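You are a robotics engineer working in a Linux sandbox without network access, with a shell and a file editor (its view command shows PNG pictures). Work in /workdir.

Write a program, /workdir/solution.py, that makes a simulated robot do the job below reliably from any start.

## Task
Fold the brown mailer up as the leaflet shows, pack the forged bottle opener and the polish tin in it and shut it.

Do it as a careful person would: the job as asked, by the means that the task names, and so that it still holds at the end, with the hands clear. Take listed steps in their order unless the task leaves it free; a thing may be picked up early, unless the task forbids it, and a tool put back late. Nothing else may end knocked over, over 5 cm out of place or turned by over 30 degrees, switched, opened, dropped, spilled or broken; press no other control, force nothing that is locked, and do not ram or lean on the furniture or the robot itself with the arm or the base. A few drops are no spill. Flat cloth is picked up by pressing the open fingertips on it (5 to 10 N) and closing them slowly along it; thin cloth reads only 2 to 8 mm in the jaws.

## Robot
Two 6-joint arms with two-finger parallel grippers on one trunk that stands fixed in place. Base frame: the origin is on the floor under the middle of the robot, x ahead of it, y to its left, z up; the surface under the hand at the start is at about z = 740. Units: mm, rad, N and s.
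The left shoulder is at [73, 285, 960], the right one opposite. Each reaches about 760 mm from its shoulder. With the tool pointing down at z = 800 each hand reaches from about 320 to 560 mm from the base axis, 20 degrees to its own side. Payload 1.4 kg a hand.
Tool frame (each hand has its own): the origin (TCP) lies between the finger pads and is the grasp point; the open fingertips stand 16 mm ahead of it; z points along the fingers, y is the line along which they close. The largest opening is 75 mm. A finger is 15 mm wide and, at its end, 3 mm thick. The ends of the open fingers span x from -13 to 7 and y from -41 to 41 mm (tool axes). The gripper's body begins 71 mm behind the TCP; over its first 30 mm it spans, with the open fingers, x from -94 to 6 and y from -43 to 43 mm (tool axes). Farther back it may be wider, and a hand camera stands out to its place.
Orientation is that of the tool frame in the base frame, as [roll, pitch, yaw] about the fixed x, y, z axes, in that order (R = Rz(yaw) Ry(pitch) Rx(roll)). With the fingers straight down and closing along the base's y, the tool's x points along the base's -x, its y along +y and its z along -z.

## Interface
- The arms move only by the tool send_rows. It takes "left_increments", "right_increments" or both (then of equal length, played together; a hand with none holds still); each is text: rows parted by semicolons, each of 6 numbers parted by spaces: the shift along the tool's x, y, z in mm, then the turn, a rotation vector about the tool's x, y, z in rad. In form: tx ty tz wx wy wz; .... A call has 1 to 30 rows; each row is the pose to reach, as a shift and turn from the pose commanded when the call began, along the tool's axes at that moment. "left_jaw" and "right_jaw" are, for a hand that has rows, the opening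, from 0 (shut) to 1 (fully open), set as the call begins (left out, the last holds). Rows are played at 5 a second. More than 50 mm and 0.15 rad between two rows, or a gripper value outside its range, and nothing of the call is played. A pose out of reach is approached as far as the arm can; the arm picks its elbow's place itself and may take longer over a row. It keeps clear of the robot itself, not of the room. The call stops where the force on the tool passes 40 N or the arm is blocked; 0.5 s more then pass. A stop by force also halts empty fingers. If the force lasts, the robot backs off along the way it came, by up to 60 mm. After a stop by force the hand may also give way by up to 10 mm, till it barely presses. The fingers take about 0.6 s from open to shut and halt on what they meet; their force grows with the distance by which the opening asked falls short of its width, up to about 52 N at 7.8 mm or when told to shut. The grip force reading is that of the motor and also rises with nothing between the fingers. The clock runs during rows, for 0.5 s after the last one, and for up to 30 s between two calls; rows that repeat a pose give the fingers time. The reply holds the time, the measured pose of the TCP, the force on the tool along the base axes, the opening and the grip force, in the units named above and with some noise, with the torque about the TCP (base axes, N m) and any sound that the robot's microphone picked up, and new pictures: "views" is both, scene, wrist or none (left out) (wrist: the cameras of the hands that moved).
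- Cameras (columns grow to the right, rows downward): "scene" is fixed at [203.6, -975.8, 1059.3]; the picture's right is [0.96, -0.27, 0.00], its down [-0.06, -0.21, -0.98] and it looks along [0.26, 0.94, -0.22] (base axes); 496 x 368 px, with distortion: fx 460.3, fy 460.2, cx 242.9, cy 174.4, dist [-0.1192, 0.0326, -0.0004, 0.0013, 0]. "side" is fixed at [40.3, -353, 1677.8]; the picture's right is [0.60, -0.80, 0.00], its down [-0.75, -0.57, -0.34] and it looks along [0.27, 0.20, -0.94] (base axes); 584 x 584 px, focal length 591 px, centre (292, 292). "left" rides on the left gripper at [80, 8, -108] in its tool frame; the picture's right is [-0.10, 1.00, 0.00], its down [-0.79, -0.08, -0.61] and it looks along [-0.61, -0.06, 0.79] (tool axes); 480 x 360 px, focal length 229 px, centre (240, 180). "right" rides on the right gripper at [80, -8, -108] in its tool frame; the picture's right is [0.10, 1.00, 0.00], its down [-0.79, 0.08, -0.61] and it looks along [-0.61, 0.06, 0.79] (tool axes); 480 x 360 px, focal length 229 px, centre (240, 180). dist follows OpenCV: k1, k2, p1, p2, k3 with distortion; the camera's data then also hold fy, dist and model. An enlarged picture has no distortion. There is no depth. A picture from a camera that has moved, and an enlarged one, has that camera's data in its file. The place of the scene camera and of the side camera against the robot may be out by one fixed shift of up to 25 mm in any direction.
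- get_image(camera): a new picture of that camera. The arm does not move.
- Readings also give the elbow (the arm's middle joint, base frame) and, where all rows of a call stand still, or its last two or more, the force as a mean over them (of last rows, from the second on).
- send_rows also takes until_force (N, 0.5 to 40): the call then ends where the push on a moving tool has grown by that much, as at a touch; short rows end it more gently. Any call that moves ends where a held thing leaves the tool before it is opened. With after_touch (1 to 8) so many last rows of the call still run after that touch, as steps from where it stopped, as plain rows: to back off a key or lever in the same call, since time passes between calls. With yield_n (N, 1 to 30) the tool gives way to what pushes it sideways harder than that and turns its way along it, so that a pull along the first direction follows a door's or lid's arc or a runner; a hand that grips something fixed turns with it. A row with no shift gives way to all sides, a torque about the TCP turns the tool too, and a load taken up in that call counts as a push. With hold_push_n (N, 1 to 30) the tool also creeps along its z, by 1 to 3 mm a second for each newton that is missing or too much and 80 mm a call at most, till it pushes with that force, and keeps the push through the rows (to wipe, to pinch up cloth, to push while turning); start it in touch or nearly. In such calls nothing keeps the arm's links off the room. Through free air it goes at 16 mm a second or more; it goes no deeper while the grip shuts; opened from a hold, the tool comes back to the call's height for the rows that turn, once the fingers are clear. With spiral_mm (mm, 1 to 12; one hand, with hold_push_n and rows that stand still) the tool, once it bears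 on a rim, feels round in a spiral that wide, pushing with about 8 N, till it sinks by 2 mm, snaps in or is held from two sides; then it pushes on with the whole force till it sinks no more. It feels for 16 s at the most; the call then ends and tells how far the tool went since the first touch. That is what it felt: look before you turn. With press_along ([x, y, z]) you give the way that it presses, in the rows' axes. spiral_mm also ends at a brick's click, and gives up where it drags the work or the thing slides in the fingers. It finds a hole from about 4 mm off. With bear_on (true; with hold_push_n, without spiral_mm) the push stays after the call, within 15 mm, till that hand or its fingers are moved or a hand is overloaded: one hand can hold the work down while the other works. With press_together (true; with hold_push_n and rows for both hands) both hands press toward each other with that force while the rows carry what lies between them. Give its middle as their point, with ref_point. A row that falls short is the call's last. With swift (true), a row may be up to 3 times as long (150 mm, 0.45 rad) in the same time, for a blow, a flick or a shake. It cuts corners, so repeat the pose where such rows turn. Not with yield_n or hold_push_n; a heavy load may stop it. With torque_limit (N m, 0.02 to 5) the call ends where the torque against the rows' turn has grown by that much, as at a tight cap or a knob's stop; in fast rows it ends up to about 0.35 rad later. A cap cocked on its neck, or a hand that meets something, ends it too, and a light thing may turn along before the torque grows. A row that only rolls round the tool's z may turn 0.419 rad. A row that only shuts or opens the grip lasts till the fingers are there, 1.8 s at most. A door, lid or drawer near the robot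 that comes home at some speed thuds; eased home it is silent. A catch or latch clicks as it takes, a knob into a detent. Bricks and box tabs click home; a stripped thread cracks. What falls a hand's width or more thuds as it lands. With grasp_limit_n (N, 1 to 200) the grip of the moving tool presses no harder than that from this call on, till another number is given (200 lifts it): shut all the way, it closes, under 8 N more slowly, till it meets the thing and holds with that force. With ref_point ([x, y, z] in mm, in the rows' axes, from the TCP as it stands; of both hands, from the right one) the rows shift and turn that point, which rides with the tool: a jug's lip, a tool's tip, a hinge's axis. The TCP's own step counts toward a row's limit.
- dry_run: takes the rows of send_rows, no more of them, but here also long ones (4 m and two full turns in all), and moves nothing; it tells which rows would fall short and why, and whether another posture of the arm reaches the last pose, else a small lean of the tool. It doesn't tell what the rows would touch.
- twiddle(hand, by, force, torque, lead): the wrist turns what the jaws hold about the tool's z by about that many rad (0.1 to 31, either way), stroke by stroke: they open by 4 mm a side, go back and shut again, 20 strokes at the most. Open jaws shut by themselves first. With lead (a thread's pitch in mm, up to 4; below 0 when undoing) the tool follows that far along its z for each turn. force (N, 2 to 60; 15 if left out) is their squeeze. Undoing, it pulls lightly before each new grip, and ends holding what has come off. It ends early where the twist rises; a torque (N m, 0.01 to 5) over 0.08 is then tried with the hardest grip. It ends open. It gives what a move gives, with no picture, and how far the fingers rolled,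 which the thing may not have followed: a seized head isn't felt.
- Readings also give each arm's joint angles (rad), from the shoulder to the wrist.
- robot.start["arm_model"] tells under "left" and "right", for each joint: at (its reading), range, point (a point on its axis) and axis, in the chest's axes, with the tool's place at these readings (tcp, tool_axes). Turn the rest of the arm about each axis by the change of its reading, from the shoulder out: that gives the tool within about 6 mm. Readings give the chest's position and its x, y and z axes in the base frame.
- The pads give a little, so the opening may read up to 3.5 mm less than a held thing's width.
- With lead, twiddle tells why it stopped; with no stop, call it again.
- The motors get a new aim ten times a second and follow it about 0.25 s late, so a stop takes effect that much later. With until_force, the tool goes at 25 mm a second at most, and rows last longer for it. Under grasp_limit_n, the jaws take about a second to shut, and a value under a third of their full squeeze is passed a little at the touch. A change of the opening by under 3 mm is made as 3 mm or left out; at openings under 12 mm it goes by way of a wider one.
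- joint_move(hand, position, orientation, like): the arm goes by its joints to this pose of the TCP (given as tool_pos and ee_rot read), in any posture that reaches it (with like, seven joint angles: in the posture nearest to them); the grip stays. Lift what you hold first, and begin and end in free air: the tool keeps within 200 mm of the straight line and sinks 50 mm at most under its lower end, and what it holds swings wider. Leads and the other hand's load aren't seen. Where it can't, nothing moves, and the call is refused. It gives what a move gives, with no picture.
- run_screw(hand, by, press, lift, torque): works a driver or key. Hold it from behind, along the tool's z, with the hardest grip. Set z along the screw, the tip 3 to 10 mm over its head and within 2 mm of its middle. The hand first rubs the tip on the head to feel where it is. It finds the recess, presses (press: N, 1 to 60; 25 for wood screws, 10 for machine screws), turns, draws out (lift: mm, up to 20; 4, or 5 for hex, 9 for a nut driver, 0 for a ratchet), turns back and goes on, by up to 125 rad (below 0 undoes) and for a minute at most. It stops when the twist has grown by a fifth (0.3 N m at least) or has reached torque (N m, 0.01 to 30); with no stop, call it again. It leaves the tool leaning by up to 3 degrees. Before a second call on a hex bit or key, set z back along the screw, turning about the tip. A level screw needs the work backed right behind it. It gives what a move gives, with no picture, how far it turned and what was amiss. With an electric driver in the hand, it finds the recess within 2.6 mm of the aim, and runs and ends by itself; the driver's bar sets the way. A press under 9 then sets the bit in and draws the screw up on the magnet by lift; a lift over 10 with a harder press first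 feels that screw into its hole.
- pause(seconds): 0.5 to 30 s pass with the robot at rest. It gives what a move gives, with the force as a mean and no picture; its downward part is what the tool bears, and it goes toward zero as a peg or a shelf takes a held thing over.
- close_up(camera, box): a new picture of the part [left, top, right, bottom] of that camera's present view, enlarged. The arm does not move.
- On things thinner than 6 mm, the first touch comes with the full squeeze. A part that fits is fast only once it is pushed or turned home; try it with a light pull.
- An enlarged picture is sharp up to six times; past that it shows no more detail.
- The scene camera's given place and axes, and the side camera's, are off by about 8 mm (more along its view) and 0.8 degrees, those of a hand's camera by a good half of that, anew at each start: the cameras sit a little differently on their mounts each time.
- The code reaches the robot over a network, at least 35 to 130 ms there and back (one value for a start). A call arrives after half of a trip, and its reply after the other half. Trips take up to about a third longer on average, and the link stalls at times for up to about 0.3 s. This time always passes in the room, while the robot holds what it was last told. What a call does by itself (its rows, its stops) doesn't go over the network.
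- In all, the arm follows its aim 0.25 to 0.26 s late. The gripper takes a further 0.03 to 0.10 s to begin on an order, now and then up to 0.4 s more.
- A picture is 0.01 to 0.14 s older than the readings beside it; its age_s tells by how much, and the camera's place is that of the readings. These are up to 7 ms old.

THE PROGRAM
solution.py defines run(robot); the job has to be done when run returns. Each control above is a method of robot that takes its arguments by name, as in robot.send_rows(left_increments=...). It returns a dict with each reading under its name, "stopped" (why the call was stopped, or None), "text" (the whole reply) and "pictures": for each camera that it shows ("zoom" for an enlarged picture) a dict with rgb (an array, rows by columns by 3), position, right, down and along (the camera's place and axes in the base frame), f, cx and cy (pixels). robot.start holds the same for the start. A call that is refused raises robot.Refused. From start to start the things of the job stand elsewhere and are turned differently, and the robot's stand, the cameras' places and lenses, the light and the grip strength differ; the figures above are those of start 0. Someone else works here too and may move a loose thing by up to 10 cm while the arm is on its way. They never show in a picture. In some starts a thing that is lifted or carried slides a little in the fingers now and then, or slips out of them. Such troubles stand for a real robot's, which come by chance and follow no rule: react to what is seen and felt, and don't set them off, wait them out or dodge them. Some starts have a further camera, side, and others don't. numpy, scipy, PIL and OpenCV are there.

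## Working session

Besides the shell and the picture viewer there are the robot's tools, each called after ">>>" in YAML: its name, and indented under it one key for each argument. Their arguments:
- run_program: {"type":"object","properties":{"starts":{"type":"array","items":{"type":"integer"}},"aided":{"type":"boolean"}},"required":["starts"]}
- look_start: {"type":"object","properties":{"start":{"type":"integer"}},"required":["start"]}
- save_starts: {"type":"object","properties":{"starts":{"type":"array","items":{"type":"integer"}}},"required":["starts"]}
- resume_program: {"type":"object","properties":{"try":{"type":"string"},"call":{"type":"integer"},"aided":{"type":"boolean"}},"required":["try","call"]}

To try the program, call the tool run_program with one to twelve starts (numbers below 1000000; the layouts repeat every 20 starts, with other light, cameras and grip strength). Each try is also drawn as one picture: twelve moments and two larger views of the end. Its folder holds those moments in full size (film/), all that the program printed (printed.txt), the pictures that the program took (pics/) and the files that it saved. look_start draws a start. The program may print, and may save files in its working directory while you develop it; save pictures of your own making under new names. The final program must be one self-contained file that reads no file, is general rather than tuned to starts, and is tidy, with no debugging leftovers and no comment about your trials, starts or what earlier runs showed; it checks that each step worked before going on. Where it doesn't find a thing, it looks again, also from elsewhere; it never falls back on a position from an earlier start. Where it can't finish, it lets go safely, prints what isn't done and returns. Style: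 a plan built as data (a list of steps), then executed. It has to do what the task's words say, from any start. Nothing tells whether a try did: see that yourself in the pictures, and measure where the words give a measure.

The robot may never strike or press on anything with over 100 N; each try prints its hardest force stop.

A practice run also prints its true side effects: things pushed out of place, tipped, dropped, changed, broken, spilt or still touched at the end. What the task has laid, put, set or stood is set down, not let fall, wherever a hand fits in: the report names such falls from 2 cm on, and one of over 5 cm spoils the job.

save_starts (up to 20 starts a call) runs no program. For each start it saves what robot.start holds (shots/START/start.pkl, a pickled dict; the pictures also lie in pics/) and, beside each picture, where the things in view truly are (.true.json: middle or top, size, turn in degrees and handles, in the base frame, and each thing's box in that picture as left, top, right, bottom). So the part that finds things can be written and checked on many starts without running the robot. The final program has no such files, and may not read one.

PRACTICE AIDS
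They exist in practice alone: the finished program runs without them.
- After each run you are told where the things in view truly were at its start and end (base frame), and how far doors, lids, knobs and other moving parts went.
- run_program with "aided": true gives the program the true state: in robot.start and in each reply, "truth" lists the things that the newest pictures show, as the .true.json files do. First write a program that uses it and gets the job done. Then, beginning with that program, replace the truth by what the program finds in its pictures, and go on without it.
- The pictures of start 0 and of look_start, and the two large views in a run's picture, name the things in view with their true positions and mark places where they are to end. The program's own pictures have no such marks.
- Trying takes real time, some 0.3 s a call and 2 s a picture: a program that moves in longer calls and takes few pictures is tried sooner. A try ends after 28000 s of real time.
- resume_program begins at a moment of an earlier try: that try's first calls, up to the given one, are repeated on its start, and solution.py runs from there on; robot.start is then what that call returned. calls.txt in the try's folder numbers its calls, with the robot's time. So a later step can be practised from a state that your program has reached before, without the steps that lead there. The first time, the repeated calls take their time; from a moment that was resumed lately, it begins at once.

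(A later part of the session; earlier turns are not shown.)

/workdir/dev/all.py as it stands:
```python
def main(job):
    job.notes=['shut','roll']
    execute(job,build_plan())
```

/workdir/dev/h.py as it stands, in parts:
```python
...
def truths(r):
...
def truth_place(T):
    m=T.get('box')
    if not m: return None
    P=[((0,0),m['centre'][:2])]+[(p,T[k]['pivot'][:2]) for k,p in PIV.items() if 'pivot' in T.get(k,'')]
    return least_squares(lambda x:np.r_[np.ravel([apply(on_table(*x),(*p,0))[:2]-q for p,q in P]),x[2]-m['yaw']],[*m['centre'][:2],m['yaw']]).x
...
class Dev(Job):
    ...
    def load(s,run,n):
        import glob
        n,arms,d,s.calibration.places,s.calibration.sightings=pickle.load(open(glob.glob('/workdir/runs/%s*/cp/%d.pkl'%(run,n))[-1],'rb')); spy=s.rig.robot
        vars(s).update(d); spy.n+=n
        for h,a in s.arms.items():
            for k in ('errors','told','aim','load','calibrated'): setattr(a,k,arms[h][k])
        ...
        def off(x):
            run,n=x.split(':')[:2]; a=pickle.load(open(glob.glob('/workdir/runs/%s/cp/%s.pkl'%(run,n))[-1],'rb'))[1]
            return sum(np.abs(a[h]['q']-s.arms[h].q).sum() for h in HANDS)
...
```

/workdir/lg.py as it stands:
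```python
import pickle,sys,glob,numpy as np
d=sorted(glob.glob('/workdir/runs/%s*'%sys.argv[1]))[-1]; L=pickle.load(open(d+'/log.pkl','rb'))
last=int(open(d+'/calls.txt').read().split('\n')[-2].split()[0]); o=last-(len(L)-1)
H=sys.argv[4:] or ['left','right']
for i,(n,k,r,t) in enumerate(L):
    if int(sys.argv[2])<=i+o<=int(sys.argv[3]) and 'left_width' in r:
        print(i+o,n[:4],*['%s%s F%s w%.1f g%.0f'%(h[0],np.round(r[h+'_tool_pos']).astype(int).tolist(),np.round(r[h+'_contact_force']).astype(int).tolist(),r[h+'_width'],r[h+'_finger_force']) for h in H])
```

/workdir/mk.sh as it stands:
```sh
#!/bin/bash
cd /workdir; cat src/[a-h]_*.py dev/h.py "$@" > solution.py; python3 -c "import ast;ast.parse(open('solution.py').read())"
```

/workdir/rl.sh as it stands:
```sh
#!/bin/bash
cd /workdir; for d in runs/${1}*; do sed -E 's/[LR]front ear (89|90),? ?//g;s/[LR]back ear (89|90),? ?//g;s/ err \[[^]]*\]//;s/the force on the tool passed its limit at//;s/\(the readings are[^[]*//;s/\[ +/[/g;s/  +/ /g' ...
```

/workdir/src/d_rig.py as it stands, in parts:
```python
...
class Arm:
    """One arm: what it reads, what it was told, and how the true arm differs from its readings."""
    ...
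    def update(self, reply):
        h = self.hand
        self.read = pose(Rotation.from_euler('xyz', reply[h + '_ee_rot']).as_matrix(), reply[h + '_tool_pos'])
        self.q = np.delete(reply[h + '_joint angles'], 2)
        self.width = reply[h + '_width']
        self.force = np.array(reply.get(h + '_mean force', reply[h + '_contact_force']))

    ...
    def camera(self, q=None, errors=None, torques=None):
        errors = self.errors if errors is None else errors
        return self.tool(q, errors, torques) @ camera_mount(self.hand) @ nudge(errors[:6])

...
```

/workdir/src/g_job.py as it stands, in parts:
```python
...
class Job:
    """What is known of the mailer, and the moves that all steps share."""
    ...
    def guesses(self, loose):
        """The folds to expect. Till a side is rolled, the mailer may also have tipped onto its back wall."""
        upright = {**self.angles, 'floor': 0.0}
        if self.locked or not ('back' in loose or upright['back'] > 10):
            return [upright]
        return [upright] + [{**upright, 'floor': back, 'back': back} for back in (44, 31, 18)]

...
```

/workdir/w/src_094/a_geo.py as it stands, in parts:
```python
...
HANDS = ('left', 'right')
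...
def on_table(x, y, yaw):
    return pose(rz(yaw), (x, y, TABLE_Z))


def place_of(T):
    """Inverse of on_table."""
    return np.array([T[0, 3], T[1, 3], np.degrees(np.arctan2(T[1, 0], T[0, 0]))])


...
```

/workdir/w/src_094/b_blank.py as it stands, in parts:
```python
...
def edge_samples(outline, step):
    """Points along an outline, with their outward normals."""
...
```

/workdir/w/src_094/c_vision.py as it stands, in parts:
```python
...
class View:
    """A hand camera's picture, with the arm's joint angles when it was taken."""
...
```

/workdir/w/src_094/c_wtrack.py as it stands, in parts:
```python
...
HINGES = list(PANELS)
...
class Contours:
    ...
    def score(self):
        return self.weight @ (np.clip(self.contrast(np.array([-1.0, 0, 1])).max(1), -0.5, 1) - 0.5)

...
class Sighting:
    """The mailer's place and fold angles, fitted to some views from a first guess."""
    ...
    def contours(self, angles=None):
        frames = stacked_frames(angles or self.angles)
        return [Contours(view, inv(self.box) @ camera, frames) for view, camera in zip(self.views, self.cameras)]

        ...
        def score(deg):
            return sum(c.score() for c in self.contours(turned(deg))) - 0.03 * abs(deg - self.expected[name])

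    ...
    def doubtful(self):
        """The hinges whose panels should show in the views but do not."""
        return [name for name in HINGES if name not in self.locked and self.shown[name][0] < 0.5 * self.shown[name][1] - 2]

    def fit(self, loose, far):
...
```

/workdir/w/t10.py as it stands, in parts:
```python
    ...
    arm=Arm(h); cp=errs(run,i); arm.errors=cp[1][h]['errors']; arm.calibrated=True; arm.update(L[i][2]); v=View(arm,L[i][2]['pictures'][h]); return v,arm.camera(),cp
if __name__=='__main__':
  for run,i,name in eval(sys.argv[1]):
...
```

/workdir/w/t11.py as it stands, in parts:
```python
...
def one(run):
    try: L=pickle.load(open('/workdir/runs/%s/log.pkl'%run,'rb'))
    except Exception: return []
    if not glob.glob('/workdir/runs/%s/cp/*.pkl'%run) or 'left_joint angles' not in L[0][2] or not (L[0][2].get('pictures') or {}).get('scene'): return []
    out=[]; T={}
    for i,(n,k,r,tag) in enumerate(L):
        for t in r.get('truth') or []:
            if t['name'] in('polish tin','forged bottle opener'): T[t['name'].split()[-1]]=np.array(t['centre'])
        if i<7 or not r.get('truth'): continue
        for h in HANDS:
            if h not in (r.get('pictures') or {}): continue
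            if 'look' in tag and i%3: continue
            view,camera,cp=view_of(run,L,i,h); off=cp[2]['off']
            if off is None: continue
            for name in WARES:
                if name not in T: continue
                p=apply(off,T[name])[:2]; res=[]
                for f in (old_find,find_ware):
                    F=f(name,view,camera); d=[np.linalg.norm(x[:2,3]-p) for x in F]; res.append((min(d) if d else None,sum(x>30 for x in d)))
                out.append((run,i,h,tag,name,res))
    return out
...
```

```bash
cd /workdir && cat src/c_wtrack.py; cat w/q.py
```

```text
# ---------------------------------------------------------------- following the mailer

HINGES = list(PANELS)
MAP_U, MAP_V = np.meshgrid(np.arange(-215.0, 216), np.arange(-115.0, 271), indexing='ij')
PANEL_MAP = np.max([inside(panel[3], MAP_U, MAP_V) * (k + 1) for k, panel in enumerate(PANELS.values())], axis=0) - 1
EDGES = np.array([(k, *point, CARD / 2, *normal, 0) for k, panel in enumerate(PANELS.values())
                  for point, normal in zip(*edge_samples(panel[3], 6))])
EDGE_PANEL = EDGES[:, 0].astype(int)


def stacked_frames(angles):
    return np.array(list(panel_frames(angles).values()))


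def carried(frames, points):
    return np.einsum('nij,nj->ni', frames[:, :3, :3], points) + frames[:, :3, 3]


def first_hit(frames, eye, points):
    """How far along the ray from the eye to each point the nearest card lies: 1 at the point, inf for none."""
    eyes = np.einsum('kji,kj->ki', frames[:, :3, :3], eye - frames[:, :3, 3])[:, None]
    rays = (points - eye) @ frames[:, :3, :3]
    t = (CARD / 2 - eyes[..., 2]) / (rays[..., 2] + 1e-9)
    u, v = (np.clip(eyes[..., i] + t * rays[..., i] - grid[0, 0] + 0.5, 0, grid.shape[i] - 1).astype(int)
            for i, grid in enumerate((MAP_U, MAP_V)))
    return np.where((PANEL_MAP[u, v] == np.arange(len(frames))[:, None]) & (t > 0), t, np.inf).min(0)


class Contours:
    """The edges that a camera should see of the mailer: against the room (outer) or against other card."""

    def __init__(self, view, camera, frames):
        own, eye = frames[EDGE_PANEL], camera[:3, 3]
        points, normals, faces = carried(own, EDGES[:, 1:4]), np.einsum('nij,nj->ni', own[:, :3, :3], EDGES[:, 4:]), own[:, :3, 2]
        along, far = np.cross(faces, normals), np.linalg.norm(points - eye, axis=1)
        out = np.cross(along, points - eye)
        out *= (np.sign((out * normals).sum(1)) / (np.linalg.norm(out, axis=1) + 1e-9))[:, None]
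        lift = CARD / 2 * np.sign((out * faces).sum(1))[:, None]
        edge = points + lift * faces
        probe = edge + out * (far / 110)[:, None]
        beyond = (first_hit(frames, eye, probe) - 1) * (np.abs(((probe - eye) * faces).sum(1)) + 1e-9)
        before = (first_hit(frames, eye, points - normals) - 1) * far
        xy, depth = view.project(camera, edge)
        across = view.project(camera, edge + along)[0] - xy
        length = np.linalg.norm(across, axis=1) + 1e-9
        across = across[:, ::-1] * (1, -1) / length[:, None]
        across *= np.sign(((view.project(camera, edge + out)[0] - xy) * across).sum(1))[:, None]
        keep = (beyond > 7) & (before > -2) & (depth > 30) & np.isfinite(sample(view.brown, xy[None]))[0]
        self.view, self.panel, self.flat = view, EDGE_PANEL[keep], (EDGES[:, 1:4] + lift * UP)[keep]
        self.points, self.xy, self.across = edge[keep], xy[keep], across[keep]
        self.outer, self.weight = np.isinf(beyond[keep]), np.minimum(1.5 * length[keep], 1)

    def contrast(self, offsets):
        """How much each edge shows, 1 being plainly, when it is shifted outward by these numbers of pixels."""
        if not len(self.xy):
            return np.zeros((0, len(offsets)))

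        def sides(image, apart):
            return (sample(image, self.xy[:, None] + (offsets + s)[None, :, None] * self.across[:, None]) for s in (-apart, apart))

        (red_in, red_out), (light_in, light_out) = sides(self.view.red, 1.25), sides(self.view.light, 1.25)
        level = np.nan_to_num(light_in + light_out, nan=400).mean(1, keepdims=True) / 2
        change = np.hypot((red_in - red_out) / 0.06, (light_in - light_out) / 0.18) / level
        browner = np.subtract(*sides(self.view.brown, 3)) / 0.05
        return np.nan_to_num(change * np.where(self.outer[:, None], np.clip(browner, -0.3, 1), 1))

    def score(self):
        return self.weight @ (np.clip(self.contrast(np.array([-1.0, 0, 1])).max(1), -0.5, 1) - 0.5)

    def match(self, reach):
        """For each edge, how far out it shows best, and whether it shows at all."""
        offsets = np.arange(-reach - 1.5, reach + 1.51, 0.5)
        contrast = self.contrast(offsets)
        best = 3 + (np.minimum(contrast, 1 + 0.2 * contrast) * (1 - 0.3 * np.abs(offsets) / reach))[:, 3:-3].argmax(1)
        near = np.take_along_axis(contrast, best[:, None] + np.arange(-3, 4), 1)
        weights = np.maximum(near - 0.6 * near[:, 3:4], 0)
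        found = (near[:, 3] > 0.55) & (near[:, 3] >= near[:, ::6].max(1))
        return offsets[best] + weights @ np.arange(-1.5, 1.6, 0.5) / (weights.sum(1) + 1e-9), found


class Sighting:
    """The mailer's place and fold angles, fitted to some views from a first guess."""

    def __init__(self, views, cameras, box, angles, locked):
        self.views, self.cameras, self.box, self.angles = views, cameras, box, dict(angles)
        self.expected, self.locked = dict(angles), locked | {'floor', 'left rim', 'right rim'}
        self.tipped = angles['floor'] > 5
        self.share, self.shown = 0.0, {}

    def contours(self, angles=None):
        frames = stacked_frames(angles or self.angles)
        return [Contours(view, inv(self.box) @ camera, frames) for view, camera in zip(self.views, self.cameras)]

    def search_place(self, far, turn):
        """Tries places within that far and turn of the guess."""
        step = far / 12
        x, y = (a.ravel() for a in np.meshgrid(*[np.linspace(-far, far, 25)] * 2))
        shifts, yaws = np.c_[x, y, 0 * x][:, None], np.linspace(-turn, turn, 13)
        scores = np.zeros((len(yaws), len(x))) - 0.01 * np.hypot(x, y) - 0.03 * np.abs(yaws)[:, None]
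        for c, camera in zip(self.contours(), self.cameras):
            points, across = c.points[c.outer][::2], 0.5 * max(step, 4) * c.across[c.outer][::2]
            for i, yaw in enumerate(yaws if len(points) else ()):
                xy = np.clip(c.view.project(inv(self.box) @ camera, points @ rz(yaw).T + shifts)[0], -99, 9999)
                drop = np.nan_to_num(sample(c.view.brown, xy - across) - sample(c.view.brown, xy + across))
                scores[i] += np.clip(drop / 0.08, -1, 1).sum(1)
        i, k = np.unravel_index(scores.argmax(), scores.shape)
        self.box = self.box @ pose(rz(yaws[i]), shifts[k, 0])

    def search_hinge(self, name):
        """Tries a hinge through its range. A rim turns as its inner wall does, a tipped floor as the back wall."""
        tied = 'floor' if name == 'back' and self.tipped else name.replace('inner', 'rim')

        def turned(deg):
            return {**self.angles, tied: self.angles[tied] + deg - self.angles[name], name: deg}

        def score(deg):
            return sum(c.score() for c in self.contours(turned(deg))) - 0.03 * abs(deg - self.expected[name])

        most = 136 if name.endswith(('ear', 'wing', 'tuck')) else 101
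        tried = np.arange(-44.0 if 'front ear' in name else -4.0, most, 4 if tied == name else 2)
        self.angles = turned(max([self.angles[name], *tried], key=score))

    def refine(self, loose=(), reaches=(5, 4, 3, 2, 2)):
        """Gauss-Newton steps on the place, the angles and small corrections of the cameras."""
        play = [0.01 if name in self.locked else 15 if name in loose else 2 for name in HINGES]
        spread = np.r_[50, 50, 50, play, [1.5, 1.5, 1.5, 1, 1, 1] * len(self.views)]
        n, x, cameras = 3 + len(HINGES), np.zeros(len(spread)), self.cameras
        box, first = self.box, np.array([self.angles[name] for name in HINGES])

        def state(x):
            return (box @ nudge([x[0], x[1], 0, 0, 0, x[2]]), dict(zip(HINGES, first + x[3:n])),
                    [camera @ nudge(y) for camera, y in zip(cameras, x[n:].reshape(-1, 6))])

        def shifts(x, contours):
            box, angles, cameras = state(x)
            frames = box @ stacked_frames(angles)
            return np.concatenate([((c.view.project(camera, carried(frames[c.panel], c.flat))[0] - c.xy) * c.across).sum(1)
                                   for c, camera in zip(contours, cameras)])

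        for reach in reaches:
            contours = self.contours()
            offset, found = (np.concatenate(a) for a in zip(*(c.match(reach) for c in contours)))
            outer, weight = (np.concatenate([getattr(c, key) for c in contours]) for key in ('outer', 'weight'))
            J = np.array([shifts(x + 0.1 * e, contours) / 0.1 for e in np.eye(len(x))]).T
            step = np.zeros(len(x))
            for _ in range(5):
                trust = found * weight * np.where(outer, 1, 0.5) / (1 + ((offset - J @ step) / (reach / 3)) ** 2)
                step = np.linalg.solve(J.T * trust @ J + np.diag(spread ** -2.0), J.T @ (trust * offset) - x / spread ** 2)
            x += step
            self.box, self.angles, self.cameras = state(x)
        self.cameras = cameras
        good, panel = found & (np.abs(offset - J @ step) < 1.2), np.concatenate([c.panel for c in contours])
        self.share = (weight * good)[outer].sum() / (weight[outer].sum() + 10)
        self.shown = {name: ((weight * good)[panel == k].sum(), weight[panel == k].sum()) for k, name in enumerate(PANELS)}

    def doubtful(self):
        """The hinges whose panels should show in the views but do not."""
        return [name for name in HINGES if name not in self.locked and self.shown[name][0] < 0.5 * self.shown[name][1] - 2]

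    def fit(self, loose, far):
        if far:
            self.search_place(120, 30)
        self.search_place(24, 9)
        loose = [name for name in HINGES if name not in self.locked and (name in loose or name == 'back' and self.tipped)]
        for _ in range(2):
            self.refine(loose, (6, 4, 3))
            loose += [name for name in self.doubtful() if name not in loose and self.share > 0.5]
            for name in sorted(loose, key=HINGES.index):
                self.search_hinge(name)
        self.refine(loose)
        return self


import runpy,pickle,sys,numpy as np
G=runpy.run_path('/workdir/solution.py'); globals().update({k:v for k,v in G.items() if not k.startswith('__')})
exec(open('/workdir/dev/clear.py').read())
ARM={h:Arm(h) for h in HANDS}
for h,a in ARM.items(): a.q=np.array([0.3,0.7,1.3,1.0,1.57,0.0])
def qq(h,X,g,side='left'):
    B=on_table(X,0,-90); T=B@g[0] if side=='left' else B@MIRROR_U@g[0]@MIRROR_Y
    t,short=ik(h,T,ARM[h].q,False); q=t-ARM[h].bend(gravity_torques(h,t),ARM[h].errors)
    return q,(joint_room(q) if short<.3 else -9)
def both_gap(X,gl,gr,wl=0,wr=0):
    a,b=qq('left',X,gl),qq('right',X,gr); A,Bq=spheres('left',a[0],wl),spheres('right',b[0],wr)
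    return round(gap(A,Bq)),round(a[1],2),round(b[1],2),round(min(plate_gap(A),plate_gap(Bq)))
```

```bash
cd /workdir && ./mk.sh dev/all.py && cat > w/t14.py <<'E'
"""Offline: draw a look's fitted contours with one hinge at two angles and print its scores."""
exec(open('/workdir/w/q.py').read())
import glob
ims=[]
for run,n_,name,alts in eval(sys.argv[1]):
    d='/workdir/runs/'+run; L=pickle.load(open(d+'/log.pkl','rb')); K=pickle.load(open(d+'/looks.pkl','rb'))
    n,box,angles,locked,loose,err=[k for k in K if k[0]<=n_][-1]
    i=next(i for i in range(n,len(L)) if 'left' in (L[i][2].get('pictures') or {})); r=L[i][2]; arms={h:Arm(h) for h in HANDS}
    for h,a in arms.items(): a.errors=err[h]; a.calibrated=True; a.update(r)
    views=[View(arms[h],r['pictures'][h]) for h in HANDS]; cams=[arms[h].camera() for h in HANDS]
    s=Sighting(views,cams,box,angles,locked).fit(loose,False); print(run,'%.2f'%s.share,{k:round(v) for k,v in s.angles.items() if abs(v)>3},s.doubtful())
    print([(a,[round(c.score()-c0.score(),1) for c,c0 in zip(s.contours({**s.angles,name:a}),s.contours())]) for a in range(-20,136,10)])
    for a in alts:
        for h,c in zip(HANDS,s.contours({**s.angles,name:a})):
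            if h!=name.split()[0]: continue
            im=cv2.resize(r['pictures'][h]['rgb'][:,:,::-1],None,fx=3,fy=3,interpolation=cv2.INTER_CUBIC); im=np.clip(im*(130/im.mean()),0,255).astype('u1')
            for p,k in zip(c.xy,c.panel): cv2.circle(im,tuple((p*3+1).astype(int)),2,(0,0,255) if HINGES[k]==name else (0,255,0),-1)
            m=(c.xy.mean(0)*3).astype(int); x=np.clip(m[0]-300,0,840); y=np.clip(m[1]-260,0,560); ims.append(im[y:y+520,x:x+600])
cv2.imwrite('/workdir/w/o.png',np.vstack([np.hstack(ims[i:i+2]) for i in range(0,len(ims),2)]))
E
python3 w/t14.py "[('095_start22',264,'right front ear',(0,89)),('095_start36',253,'right front ear',(0,89))]"
```

```text
095_start22 0.76 {'front': 85, 'back': 37, 'tuck': 3, 'left front ear': 87, 'left back ear': 89, 'left wing': 3, 'left rim': 29, 'left inner': 14, 'right back ear': 90, 'right wing': 5, 'right outer': -4, 'right rim': 30, 'right inner': 28} ['lid', 'tuck']
[(-20, [np.float64(-6.0), np.float64(-18.1)]), (-10, [np.float64(-4.5), np.float64(-16.3)]), (0, [np.float64(-0.1), np.float64(0.0)]), (10, [np.float64(-2.4), np.float64(-8.2)]), (20, [np.float64(-2.8), np.float64(-10.5)]), (30, [np.float64(-3.6), np.float64(-10.2)]), (40, [np.float64(-2.9), np.float64(-11.1)]), (50, [np.float64(-2.4), np.float64(-11.0)]), (60, [np.float64(-2.1), np.float64(-11.2)]), (70, [np.float64(-1.6), np.float64(-8.6)]), (80, [np.float64(-0.3), np.float64(-5.6)]), (90, [np.float64(-0.3), np.float64(-4.7)]), (100, [np.float64(-0.0), np.float64(-6.5)]), (110, [np.float64(-1.1), np.float64(-12.2)]), (120, [np.float64(-2.9), np.float64(-12.4)]), (130, [np.float64(-3.0), np.float64(-11.6)])]
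095_start36 0.84 {'front': 85, 'back': 39, 'tuck': -9, 'left front ear': 88, 'left back ear': 90, 'left rim': 30, 'left inner': 17, 'right back ear': 87, 'right rim': 30, 'right inner': 13} []
[(-20, [np.float64(-6.9), np.float64(-17.8)]), (-10, [np.float64(-4.9), np.float64(-16.8)]), (0, [np.float64(0.3), np.float64(0.0)]), (10, [np.float64(-2.4), np.float64(-6.6)]), (20, [np.float64(-3.0), np.float64(-10.0)]), (30, [np.float64(-3.7), np.float64(-10.7)]), (40, [np.float64(-4.3), np.float64(-10.9)]), (50, [np.float64(-3.5), np.float64(-11.0)]), (60, [np.float64(-2.9), np.float64(-9.8)]), (70, [np.float64(-1.9), np.float64(-8.5)]), (80, [np.float64(-0.2), np.float64(-5.2)]), (90, [np.float64(-0.2), np.float64(-5.4)]), (100, [np.float64(-0.4), np.float64(-8.9)]), (110, [np.float64(-1.2), np.float64(-12.2)]), (120, [np.float64(-1.6), np.float64(-11.9)]), (130, [np.float64(-2.7), np.float64(-10.7)])]
```

View /workdir/w/o.png

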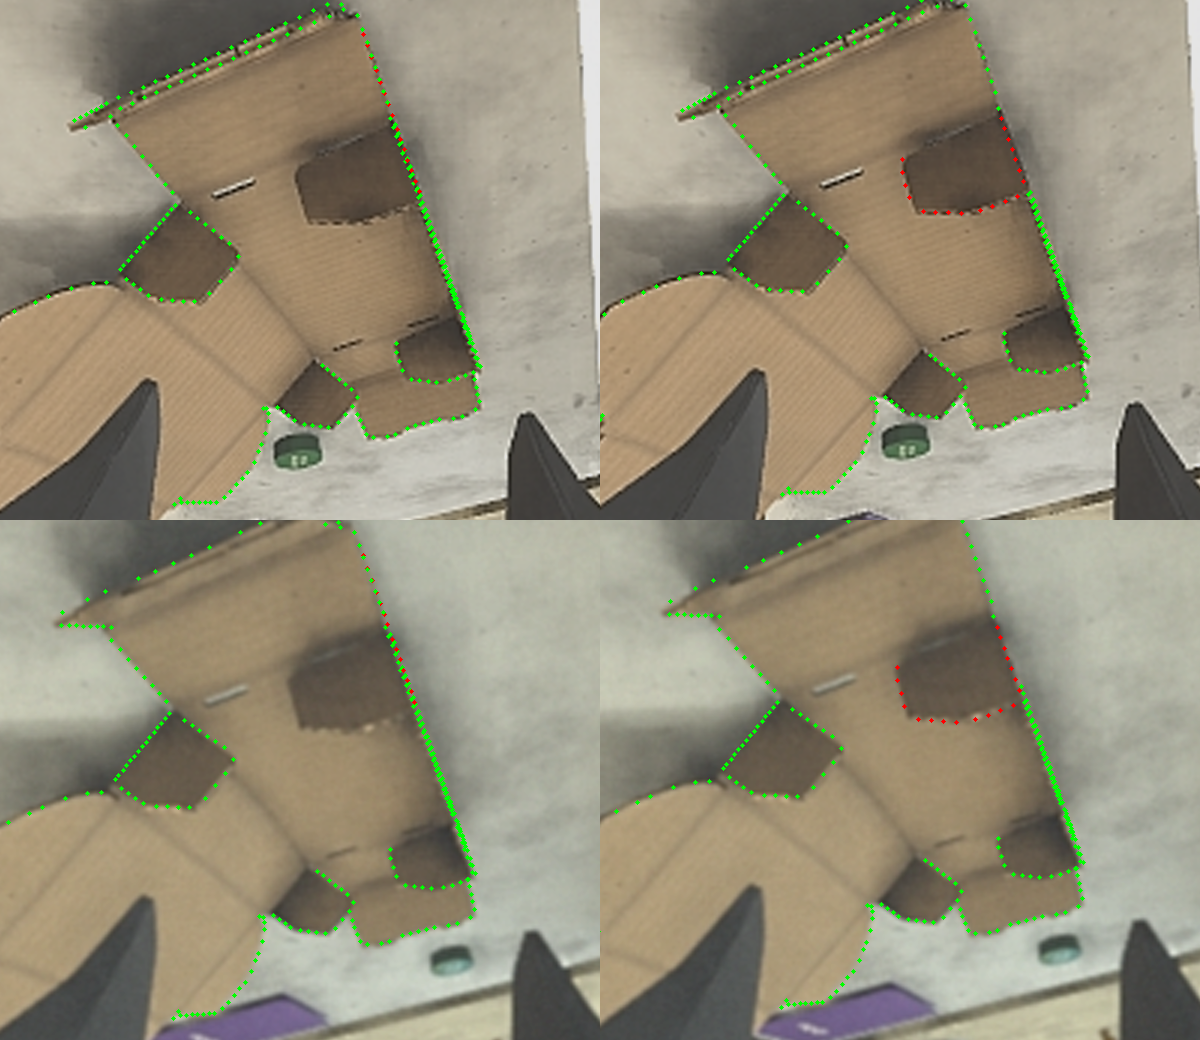

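```bash
cd /workdir && cat > w/t15.py <<'E'
"""Offline regression of the tracker on recorded looks."""
exec(open('/workdir/w/q.py').read())
import glob,time
from multiprocessing import Pool
def one(run):
    d='/workdir/runs/'+run; L=pickle.load(open(d+'/log.pkl','rb')); K=pickle.load(open(d+'/looks.pkl','rb')); out=[]
    cps=sorted(glob.glob(d+'/cp/*.pkl'),key=lambda f:int(f.split('/')[-1][:-4])); off=pickle.load(open(cps[-1],'rb'))[2]['off']
    for k,(n,box,angles,locked,loose,err) in enumerate(K):
        if not loose or n>=len(L): continue
        job=Job.__new__(Job); job.angles=angles; job.locked=locked
        i=next((i for i in range(n,len(L)) if 'left' in (L[i][2].get('pictures') or {})),None)
        if i is None: continue
        r=L[i][2]; arms={h:Arm(h) for h in HANDS}
        for h,a in arms.items(): a.errors=err[h]; a.calibrated=True; a.update(r)
        views=[View(arms[h],r['pictures'][h]) for h in HANDS]; cams=[arms[h].camera() for h in HANDS]; best=None
        for far,g in product((False,True),job.guesses(loose)):
            s=Sighting(views,cams,box,g,locked).fit(loose,far); best=s if best is None or s.share>best.share else best
            if best.share>.62: break
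        T=truths(r); p=truth_place(T); e={h:best.angles[h]-T[h]['now'] for h in HINGES if h in T and h not in locked and 'now' in T[h] and 'rim' not in h and 'inner' not in h}
        for h in HANDS:
            if h+' rim' in T and h+' inner' in T and h+' rim' not in locked: e[h+' flap']=sum(best.angles[h+x]-T[h+x]['now'] for x in(' rim',' inner'))
        out.append((run,n,L[i][3],best.share,None if p is None else place_of(best.box)-place_of(off@on_table(*p)),e,loose))
    return out
if __name__=='__main__':
    R=sum(Pool(8).map(one,[d.split('/')[-1] for p in sys.argv[1].split() for d in sorted(glob.glob('/workdir/runs/'+p))],1),[])
    print(len(R),'share',np.percentile([r[3] for r in R],(0,2,10,50,90)).round(2).tolist(),'pose',np.percentile([np.abs(r[4]) for r in R if r[4] is not None],(50,95,100),axis=0).round(1).tolist())
    from collections import defaultdict
    E=defaultdict(list)
    for r in R:
        for h,e in r[5].items(): E[h.replace('left ','').replace('right ','')].append(e)
    for h,e in E.items(): print(' ',h,len(e),np.percentile(e,(0,2,50,98,100)).round().tolist(),'big',int(np.sum(np.abs(e)>12)))
    print([(r[0][2:].replace('start',''),r[1],h,round(e)) for r in R for h,e in r[5].items() if abs(e)>15][:30])
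E
time python3 w/t15.py "095* 094_start[0-9]" 2>&1 | cut -c1-900
python3 - <<'E'
s=open('/workdir/src/c_wtrack.py').read()
s=s.replace("""        self.outer, self.weight = np.isinf(beyond[keep]), np.minimum(1.5 * length[keep], 1)
""","""        self.outer, self.weight = np.isinf(beyond[keep]), np.minimum(1.5 * length[keep], 1) / self.layers(length[keep])

    def layers(self, length):
        \"\"\"How many edges lie on the same line of the picture at each point; together they count as one.\"\"\"
        aside, ahead = (np.abs(axis @ self.xy.T - (axis * self.xy).sum(1)[:, None])
                        for axis in (self.across, self.across[:, ::-1] * (1, -1)))
        same = (aside < 2.5) & (self.across @ self.across.T > 0.9)
        return np.maximum(same * np.maximum(1 - ahead / 12, 0) @ length * EDGE_STEP / 12, 1)
""").replace("edge_samples(panel[3], 6))])","edge_samples(panel[3], EDGE_STEP))])").replace("EDGES = np.array","EDGE_STEP = 6\nEDGES = np.array")
open('/workdir/src/c_wtrack.py','w').write(s)
E
./mk.sh dev/all.py; time python3 w/t15.py "095* 094_start[0-9]" 2>&1 | cut -c1-900
```

```text
362 share [0.64, 0.68, 0.71, 0.78, 0.85] pose [[0.7, 0.7, 0.2], [1.9, 1.7, 0.4], [2.9, 4.9, 0.6]]
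  front 252 [-3.0, -2.0, -0.0, 2.0, 3.0] big 0
  back 252 [-2.0, -1.0, 0.0, 1.0, 2.0] big 0
  lid 362 [-5.0, -4.0, 0.0, 2.0, 2.0] big 0
  front ear 536 [-90.0, -89.0, 0.0, 5.0, 5.0] big 19
  back ear 536 [-10.0, -4.0, 0.0, 5.0, 6.0] big 0
  outer 536 [-14.0, -12.0, -1.0, 3.0, 6.0] big 8
  wing 570 [-36.0, -7.0, 0.0, 5.0, 6.0] big 3
  flap 536 [-34.0, -5.0, 2.0, 21.0, 42.0] big 76
  tuck 10 [-6.0, -5.0, -3.0, -2.0, -2.0] big 0
[('5_22', 264, 'right front ear', -89), ('5_22', 283, 'right front ear', -89), ('5_22', 302, 'right front ear', -89), ('5_22', 321, 'right front ear', -89), ('5_24', 107, 'left flap', 18), ('5_25', 219, 'right flap', 17), ('5_27', 120, 'left flap', 16), ('5_27', 135, 'left flap', 21), ('5_27', 156, 'left flap', 20), ('5_27', 171, 'left flap', 22), ('5_27', 185, 'left flap', 24), ('5_27', 200, 'left flap', 25), ('5_27', 214, 'left flap', 24), ('5_27', 227, 'left flap', 23), ('5_34', 69, 'left flap', 15), ('5_34', 84, 'left flap', 19), ('5_34', 120, 'right flap', 17), ('5_34', 134, 'right flap', 18), ('5_34', 149, 'right flap', 18), ('5_34', 163, 'right flap', 19), ('5_34', 176, 'right flap', 20), ('5_34', 201, 'right flap', 20), ('5_34', 220, 'right flap', 19), ('5_34', 239, 'right flap', 18), ('5_34', 296, 'right flap', 18), ('5_34', 304, 'right flap', 17), ('5_35', 246, 'right front ear
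362 share [0.59, 0.65, 0.7, 0.77, 0.85] pose [[0.7, 0.7, 0.2], [1.9, 1.7, 0.4], [2.9, 3.0, 0.6]]
  front 252 [-3.0, -2.0, -1.0, 2.0, 2.0] big 0
  back 252 [-2.0, -1.0, 0.0, 1.0, 2.0] big 0
  lid 362 [-5.0, -4.0, 0.0, 2.0, 13.0] big 2
  front ear 536 [-15.0, -3.0, 0.0, 5.0, 5.0] big 1
  back ear 536 [-10.0, -3.0, 0.0, 5.0, 6.0] big 0
  outer 536 [-14.0, -11.0, -1.0, 3.0, 5.0] big 10
  wing 570 [-36.0, -6.0, 0.0, 5.0, 6.0] big 3
  flap 536 [-26.0, -5.0, 1.0, 20.0, 27.0] big 61
  tuck 10 [-5.0, -5.0, -3.0, -2.0, -2.0] big 0
[('5_27', 135, 'left flap', 21), ('5_27', 171, 'left flap', 22), ('5_27', 185, 'left flap', 23), ('5_27', 200, 'left flap', 25), ('5_27', 214, 'left flap', 24), ('5_27', 227, 'left flap', 25), ('5_34', 69, 'left flap', 15), ('5_34', 84, 'left flap', 19), ('5_34', 120, 'right flap', 17), ('5_34', 134, 'right flap', 18), ('5_34', 149, 'right flap', 17), ('5_34', 163, 'right flap', 18), ('5_34', 176, 'right flap', 20), ('5_34', 201, 'right flap', 20), ('5_34', 220, 'right flap', 18), ('5_34', 239, 'right flap', 18), ('5_34', 296, 'right flap', 18), ('5_34', 304, 'right flap', 16), ('5_37', 89, 'left flap', 16), ('5_37', 110, 'left flap', 16), ('5_37', 125, 'left flap', 16), ('5_37', 139, 'left flap', 17), ('5_37', 154, 'left flap', 16), ('5_37', 168, 'left flap', 17), ('5_37', 181, 'left flap', 17), ('5_37', 220, 'left flap', 16), ('5_37', 238, 'left flap', 18), ('5_37', 257, 'left flap', 1
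real	1m33.566s
user	3m1.746s
sys	0m1.381s

real	1m51.903s
user	3m39.593s
sys	0m0.728s
```

```bash
cd /workdir && python3 - <<'E'
s=open('/workdir/src/c_wtrack.py').read()
s=s.replace("dict(zip(HINGES, first + x[3:n]))","dict(zip(HINGES, np.maximum(first + x[3:n], LEAST_FOLD)))").replace("EDGE_STEP = 6\n","LEAST_FOLD = [-1 if name.endswith('outer') else -50 for name in HINGES]\nEDGE_STEP = 6\n")
open('/workdir/src/c_wtrack.py','w').write(s)
E
./mk.sh dev/all.py; sed -i "s/if abs(e)>15\]/if abs(e)>12 and 'flap' not in h]/" w/t15.py; python3 w/t15.py "095* 094_start[0-9]" 2>&1 | cut -c1-900; grep -A12 "crease_wing r #0" runs/095_start{24,33}/say.txt | cut -d- -f2- | sed -E 's/[LR]front ear (89|90),? ?//g;s/[LR]back ear (89|90),? ?//g;s/[LR]outer (89|90),? ?//g;s/[LR](inner|rim) [0-9]+,? ?//g;s/(front|back) (89|90),? ?//g;s/\[ +/[/g;s/  +/ /g' | cut -c1-150 | grep -E "75 116|helped|!!"; grep -h "75 116" runs/095*/say.txt | sed -E 's/\| .*(lid [0-9]+).*/\1/' ; grep -h "OK  shut" runs/095*/say.txt | cut -c1-110
```

```text
362 share [0.59, 0.66, 0.71, 0.78, 0.85] pose [[0.7, 0.7, 0.2], [1.9, 1.7, 0.5], [2.8, 3.0, 0.6]]
  front 252 [-3.0, -2.0, -0.0, 2.0, 3.0] big 0
  back 252 [-1.0, -1.0, 0.0, 1.0, 2.0] big 0
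  lid 362 [-5.0, -4.0, 0.0, 2.0, 13.0] big 2
  front ear 536 [-15.0, -4.0, 0.0, 5.0, 7.0] big 1
  back ear 536 [-10.0, -3.0, 1.0, 5.0, 6.0] big 0
  outer 536 [-11.0, -2.0, -0.0, 3.0, 6.0] big 0
  wing 570 [-36.0, -6.0, 0.0, 5.0, 7.0] big 3
  flap 536 [-25.0, -5.0, 0.0, 14.0, 20.0] big 17
  tuck 10 [-5.0, -5.0, -3.0, -2.0, -2.0] big 0
[('5_30', 482, 'lid', 13), ('5_39', 504, 'lid', 13), ('4_5', 416, 'left wing', -17), ('4_5', 473, 'left wing', -24), ('4_6', 390, 'left front ear', -15), ('4_6', 556, 'left wing', -36)]
 !! 453 stopped in row 3 (left hand): the held thing left the tool; the commanded pose is now the []
 75 116 [-7. 2. -9.] l[-10 -29 75][0 -1 -4]32 [385, -16, 741] -92 0 | back 92, Lwing 91, lid 70, Rwing 91, tuck 128
 !! 461 stopped in row 14 (left hand): the held thing left the tool; the commanded pose is now the []
 helped l[-15 -36 64][2 2 -7]31 r[33 -14 72][2 -2 -4]0 [385, -16, 741] -92 0 | back 91, Lwing 91, lid 79, Rwing 91, tuck 117
 !! 476 stopped in row 2 (left hand): the held thing left the tool; the commanded pose is now the []
 75 116 [-8. 4. -10.] l[-7 -27 76][0 -1 -4]30 [398, -7, 741] -93 0 | back 92, Lwing 90, lid 70, Rwing 91, tuck 130
 helped l[-12 -35 65][0 0 -1]30 r[33 -17 73][1 0 -4]0 [397, -6, 741] -92 0 | back 92, Lwing 90, lid 79, Rwing 91, tuck 118
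   75 116 [-7.  2. -9.] l[-10 -29  75][ 0 -1 -4]32 [385, -16, 741] -92 0 lid 70
   75 116 [-5.  3. -8.] l[ -9 -30  74][-1 -1 -4]31 [386, -7, 741] -90 0 lid 71
   75 116 [-5.  2. -5.] l[ -9 -31  71][ 0  0 -4]32 [382, -14, 741] -90 0 lid 74
   75 116 [-5.  3. -6.] l[ -8 -30  71][ 0  1 -5]29 [386, -10, 741] -90 0 lid 73
   75 116 [ -8.   4. -10.] l[ -7 -27  76][ 0 -1 -4]30 [398, -7, 741] -93 0 lid 70
   75 116 [ -6.   2. -10.] l[ -9 -29  75][ 0 -2 -4]31 [387, -10, 741] -90 0 lid 70
   75 116 [-4.  2. -9.] l[ -9 -31  74][-1 -1 -4]30 [388, -5, 741] -88 0 lid 71
   75 116 [-7.  3. -8.] l[ -8 -29  74][ 1  0 -5]30 [384, -6, 741] -90 0 lid 71
OK  shut #0 n=473 t=1026 0.85 [376. -10. -93.] err [ 0.4 -0.9 -0.3] lid 87/91 tuck 87/nan Linner 96/90 Rrim 84
OK  shut #0 n=489 t=1029 0.87 [381. -10. -91.] err [ 1.3  0.4 -0.1] lid 87/91 tuck 87/nan Lrim 84/92 Linner 96
OK  shut #0 n=495 t=1042 0.86 [376.  -6. -89.] err [0.3 0.7 0.3] lid 87/91 tuck 87/nan Lwing 83/90 Linner 96/9
OK  shut #0 n=482 t=1009 0.86 [382. -12. -91.] err [-2.1 -0.4 -0.2] lid 86/91 tuck 87/nan Lwing 85/92 Lrim 84/
OK  shut #0 n=499 t=1078 0.84 [397. -10. -93.] err [-1.4  0.4 -0.2] lid 87/91 tuck 87/nan Lrim 84/92 Linner 96
OK  shut #0 n=462 t=975 0.86 [375.  -9. -90.] err [-0.2 -0.7 -0.1] lid 87/91 tuck 87/nan Lrim 84/92 Linner 96/
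OK  shut #0 n=482 t=1018 0.82 [383.  -4. -88.] err [ 1.   1.6 -0. ] lid 87/91 tuck 87/nan
OK  shut #0 n=504 t=1066 0.87 [382.  -3. -90.] err [ 2.2 -0.5 -0.2] lid 87/91 tuck 87/nan Lrim 84/92 Linner 96
```

```bash
cd /workdir && cp solution.py /tmp/cur.py; ls runs/095_start39; python3 lg.py 095_start39 336 342; grep -B6 "!! 341" runs/095_start39/say.txt | sed -E 's/[LR](front|back) ear (89|90),? ?//g' | cut -c1-190; python3 lg.py 095_start25 384 391 left;  grep -A3 "TROUBLE pack" runs/095_start25/say.txt | cut -c1-200; grep -A2 -B1 "TROUBLE crease_front " runs/095_start34/say.txt | cut -c1-260
```

```text
calls.txt
cp
film
film.png
log.pkl
looks.pkl
pics
printed.txt
say.txt
solution.py
336 send l[358, 23, 755] F[-2, 3, 25] w0.0 g44 r[360, -185, 797] F[0, 0, 2] w47.6 g0
338 send l[358, 23, 755] F[-2, 3, 26] w0.0 g45 r[361, -104, 806] F[1, -5, 2] w47.7 g0
340 send l[358, 23, 755] F[-2, 2, 25] w0.0 g44 r[362, -112, 805] F[0, 1, 2] w47.7 g1
341 send l[363, 16, 760] F[-1, 1, 5] w0.0 g0 r[364, -112, 806] F[-1, -2, 1] w21.7 g0
   down l[-92 -11  12][-1  0 -5]9 r[89 31 38][-1 -1 -8]2 [385, -12, 741] -90 0 | back 88, front 87, Linner 100, Louter 90, Lrim 81, Rback ear 92, Rinner 17, Rrim 28
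OK  roll_first_side #0 n=316 t=703 0.79 [381.  -9. -91.] err [ 0.1 -0.9 -0.1] Rrim 15/28 Rinner 28/16
OK  seat l #0 n=324 t=719 0.76 [382.  -9. -91.] err [ 0.2 -1.3 -0.2] Lrim 84/92 Linner 96/87 Rrim 15/28 Rinner 28/16
   80 l[-27 -12   5][  2   2 -26]0 r[ 83 -11  77][-2  1 -1]0 [385, -11, 741] -91 0 | back 88, front 88, Linner 87, Louter 90, Lrim 92, Rinner 18, Router 88, Rrim 34
   open l[-27 -12   5][  3   2 -25]0 r[164 -11  49][ 0  0 -2]48 [385, -11, 741] -91 0 | back 88, front 88, Linner 87, Louter 90, Lrim 92, Rinner 17, Router 45, Rrim 28
   upright l[-27 -11   5][  3   2 -26]0 r[ 84 -12  56][-5 -1 -2]48 [385, -11, 741] -91 0 | back 88, front 88, Linner 87, Louter 90, Lrim 92, Rinner 23, Router 90, Rrim 42
  !! 341 stopped in row 2 (left hand): the force on the tool passed its limit at 40 N (the readings []
384 send l[476, 358, 759] F[-2, 0, 0] w47.9 g26
385 paus l[476, 358, 759] F[-1, 0, 0] w47.9 g26
386 send l[476, 358, 777] F[-2, 0, -1] w47.9 g26
387 send l[439, 308, 780] F[-2, 0, 0] w21.7 g0
388 send l[361, 197, 778] F[1, -1, 0] w0.7 g0
389 send l[360, 196, 778] F[1, 0, 0] w0.7 g0
390 send l[360, 196, 778] F[0, 0, 1] w10.7 g0
391 send l[360, 196, 778] F[0, 0, 0] w10.7 g0
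  TROUBLE pack t 388 the tin is not in the hand ['pack:1413']
NOT pack t #0 n=395 t=828 0.79 [381. -10. -90.] err [ 1.4 -0.3 -0.1] Lrim 84/93 Linner 96/87
OK  locate t #0 n=397 t=832 tin [460. 335. -12.] true [457.0, 336.0, 750.0] 34.0 0
NOT pack t #1 n=416 t=864 0.78 [381. -12. -90.] err [ 1.4 -1.6 -0.3] Lrim 84/93 Linner 96/87
  !! 194  ["left hand out of reach, approached as far as the arm can: row 1 (row 1: the arm can't take that pose from this posture; short by 0.0 mm and 0.052 rad)"]
  TROUBLE crease_front 194 left hand out of reach, approached as far as the arm can: row 1 (row 1: the arm can't take that pose from this ['crease_front:1690', 'move:1009']
OK  crease_front #0 n=201 t=473 0.72 [380. -11. -92.] err [-1.  -1.4  0.3] front 86/84 back 36/36 Router -10/0 Rinner 42/16
OK  crease_front_ear l #0 n=220 t=524 0.76 [378. -10. -91.] err [-1.1 -0.8  0. ] Lfront ear 85/89 Router -9/-0 Rinner 40/16
```

```bash
cd /workdir && python3 - <<'E'
exec(open('/workdir/w/q.py').read())
np.set_printoptions(precision=2,suppress=True)
for run,n in (('095_start37',19),('095_start38',43),('094_start8',64)):
    L=pickle.load(open('/workdir/runs/%s/log.pkl'%run,'rb')); print(run)
    for i in range(n-3,n+1):
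        r=L[i][2]; print(i,np.round(r['right_tool_pos']),np.round(r['right_contact_force']),np.delete(r['right_joint angles'],2),np.round(np.degrees(r['right_ee_rot'])),'L',np.round(r['left_tool_pos']),np.round(r['left_contact_force']))
    print([x.split()[:3] for x in L[n][1]['right_increments'].split(';')])
    T=[truths(l[2]) for l in L[:n] if l[2].get('truth')]; print([t['box'] for t in T if 'box' in t][-1]['centre'],[t['box'] for t in T if 'box' in t][-1]['yaw'])
    T=[truths(l[2]) for l in L[n:] if l[2].get('truth')]; print([t['box'] for t in T if 'box' in t][0]['centre'],[t['box'] for t in T if 'box' in t][0]['yaw'])
E
```

```text
095_start37
16 [ 293. -141.  759.] [0. 0. 5.] [ 0.69  0.54  2.11  0.52  1.57 -0.63] [ 179.   -1. -104.] L [331. 216. 760.] [ 2. -1.  8.]
17 [ 292. -141.  759.] [ 2.  3. 12.] [ 0.69  0.54  2.12  0.52  1.57 -0.63] [ 179.   -1. -104.] L [332. 216. 760.] [ 1. -0.  9.]
18 [ 300. -161.  759.] [-2.  8. 15.] [ 0.63  0.51  2.17  0.48  1.56 -0.74] [ 179.   -0. -102.] L [319. 195. 759.] [ 4.  1. 12.]
19 [ 305. -175.  759.] [-0. -0.  3.] [ 0.57  0.48  2.2   0.46  1.53 -0.83] [ 179.    1. -100.] L [314. 188. 761.] [ 2. -2.  2.]
[['15.155', '-4.810', '0.579'], ['21.590', '-8.748', '0.930'], ['27.956', '-12.711', '1.280'], ['27.956', '-12.711', '1.280']]
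[314.0, 30.0, 742.0] -95.0
[312.0, 19.0, 742.0] -93.0
095_start38
40 [259. -68. 761.] [-1. -2.  5.] [ 0.91  0.58  2.02  0.54  1.54 -0.47] [ 179.    1. -101.] L [362. 274. 759.] [ 2. -1.  4.]
41 [258. -68. 760.] [ 2.  4. 13.] [ 0.92  0.58  2.02  0.53  1.54 -0.47] [ 179.    1. -101.] L [362. 274. 758.] [-1.  0. 10.]
42 [ 273. -106.  760.] [-2.  8. 14.] [ 0.81  0.52  2.13  0.48  1.53 -0.67] [178.   2. -95.] L [342. 243. 758.] [ 4.  4. 10.]
43 [ 291. -147.  760.] [-2. -2.  1.] [ 0.68  0.47  2.22  0.44  1.53 -0.88] [179.   2. -90.] L [323. 213. 760.] [-1. -1.  1.]
[['16.600', '-6.440', '0.483'], ['25.820', '-11.587', '0.710'], ['34.922', '-16.811', '0.936'], ['43.908', '-22.109', '1.162'], ['43.908', '-22.109', '1.162']]
[313.0, 76.0, 742.0] -102.0
[308.0, 41.0, 742.0] -97.0
094_start8
61 [467. -44. 764.] [5. 4. 6.] [ 0.64  1.06  1.08  0.94  1.58 -1.01] [-177.    1.  -85.] L [274. 253. 758.] [-2.  0. 10.]
62 [466. -44. 762.] [-2. -0. 12.] [ 0.64  1.07  1.08  0.94  1.58 -1.01] [-177.    1.  -85.] L [274. 253. 758.] [ 2. -0. 11.]
63 [428. -80. 761.] [ 2.  5. 14.] [ 0.62  0.84  1.52  0.68  1.58 -0.89] [-175.    3.  -93.] L [280. 239. 758.] [-3.  3. 10.]
64 [411. -98. 764.] [2. 1. 3.] [ 0.61  0.74  1.71  0.56  1.58 -0.86] [-174.    4.  -95.] L [282. 236. 759.] [ 1. -1.  0.]
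[['12.532', '12.002', '0.081'], ['24.872', '23.732', '0.098'], ['35.286', '34.652', '0.233'], ['45.385', '45.571', '0.372'], ['55.170', '56.477', '0.518'], ['55.170', '56.477', '0.518']]
[360.0, 76.0, 742.0] -64.0
[352.0, 64.0, 742.0] -68.0
```

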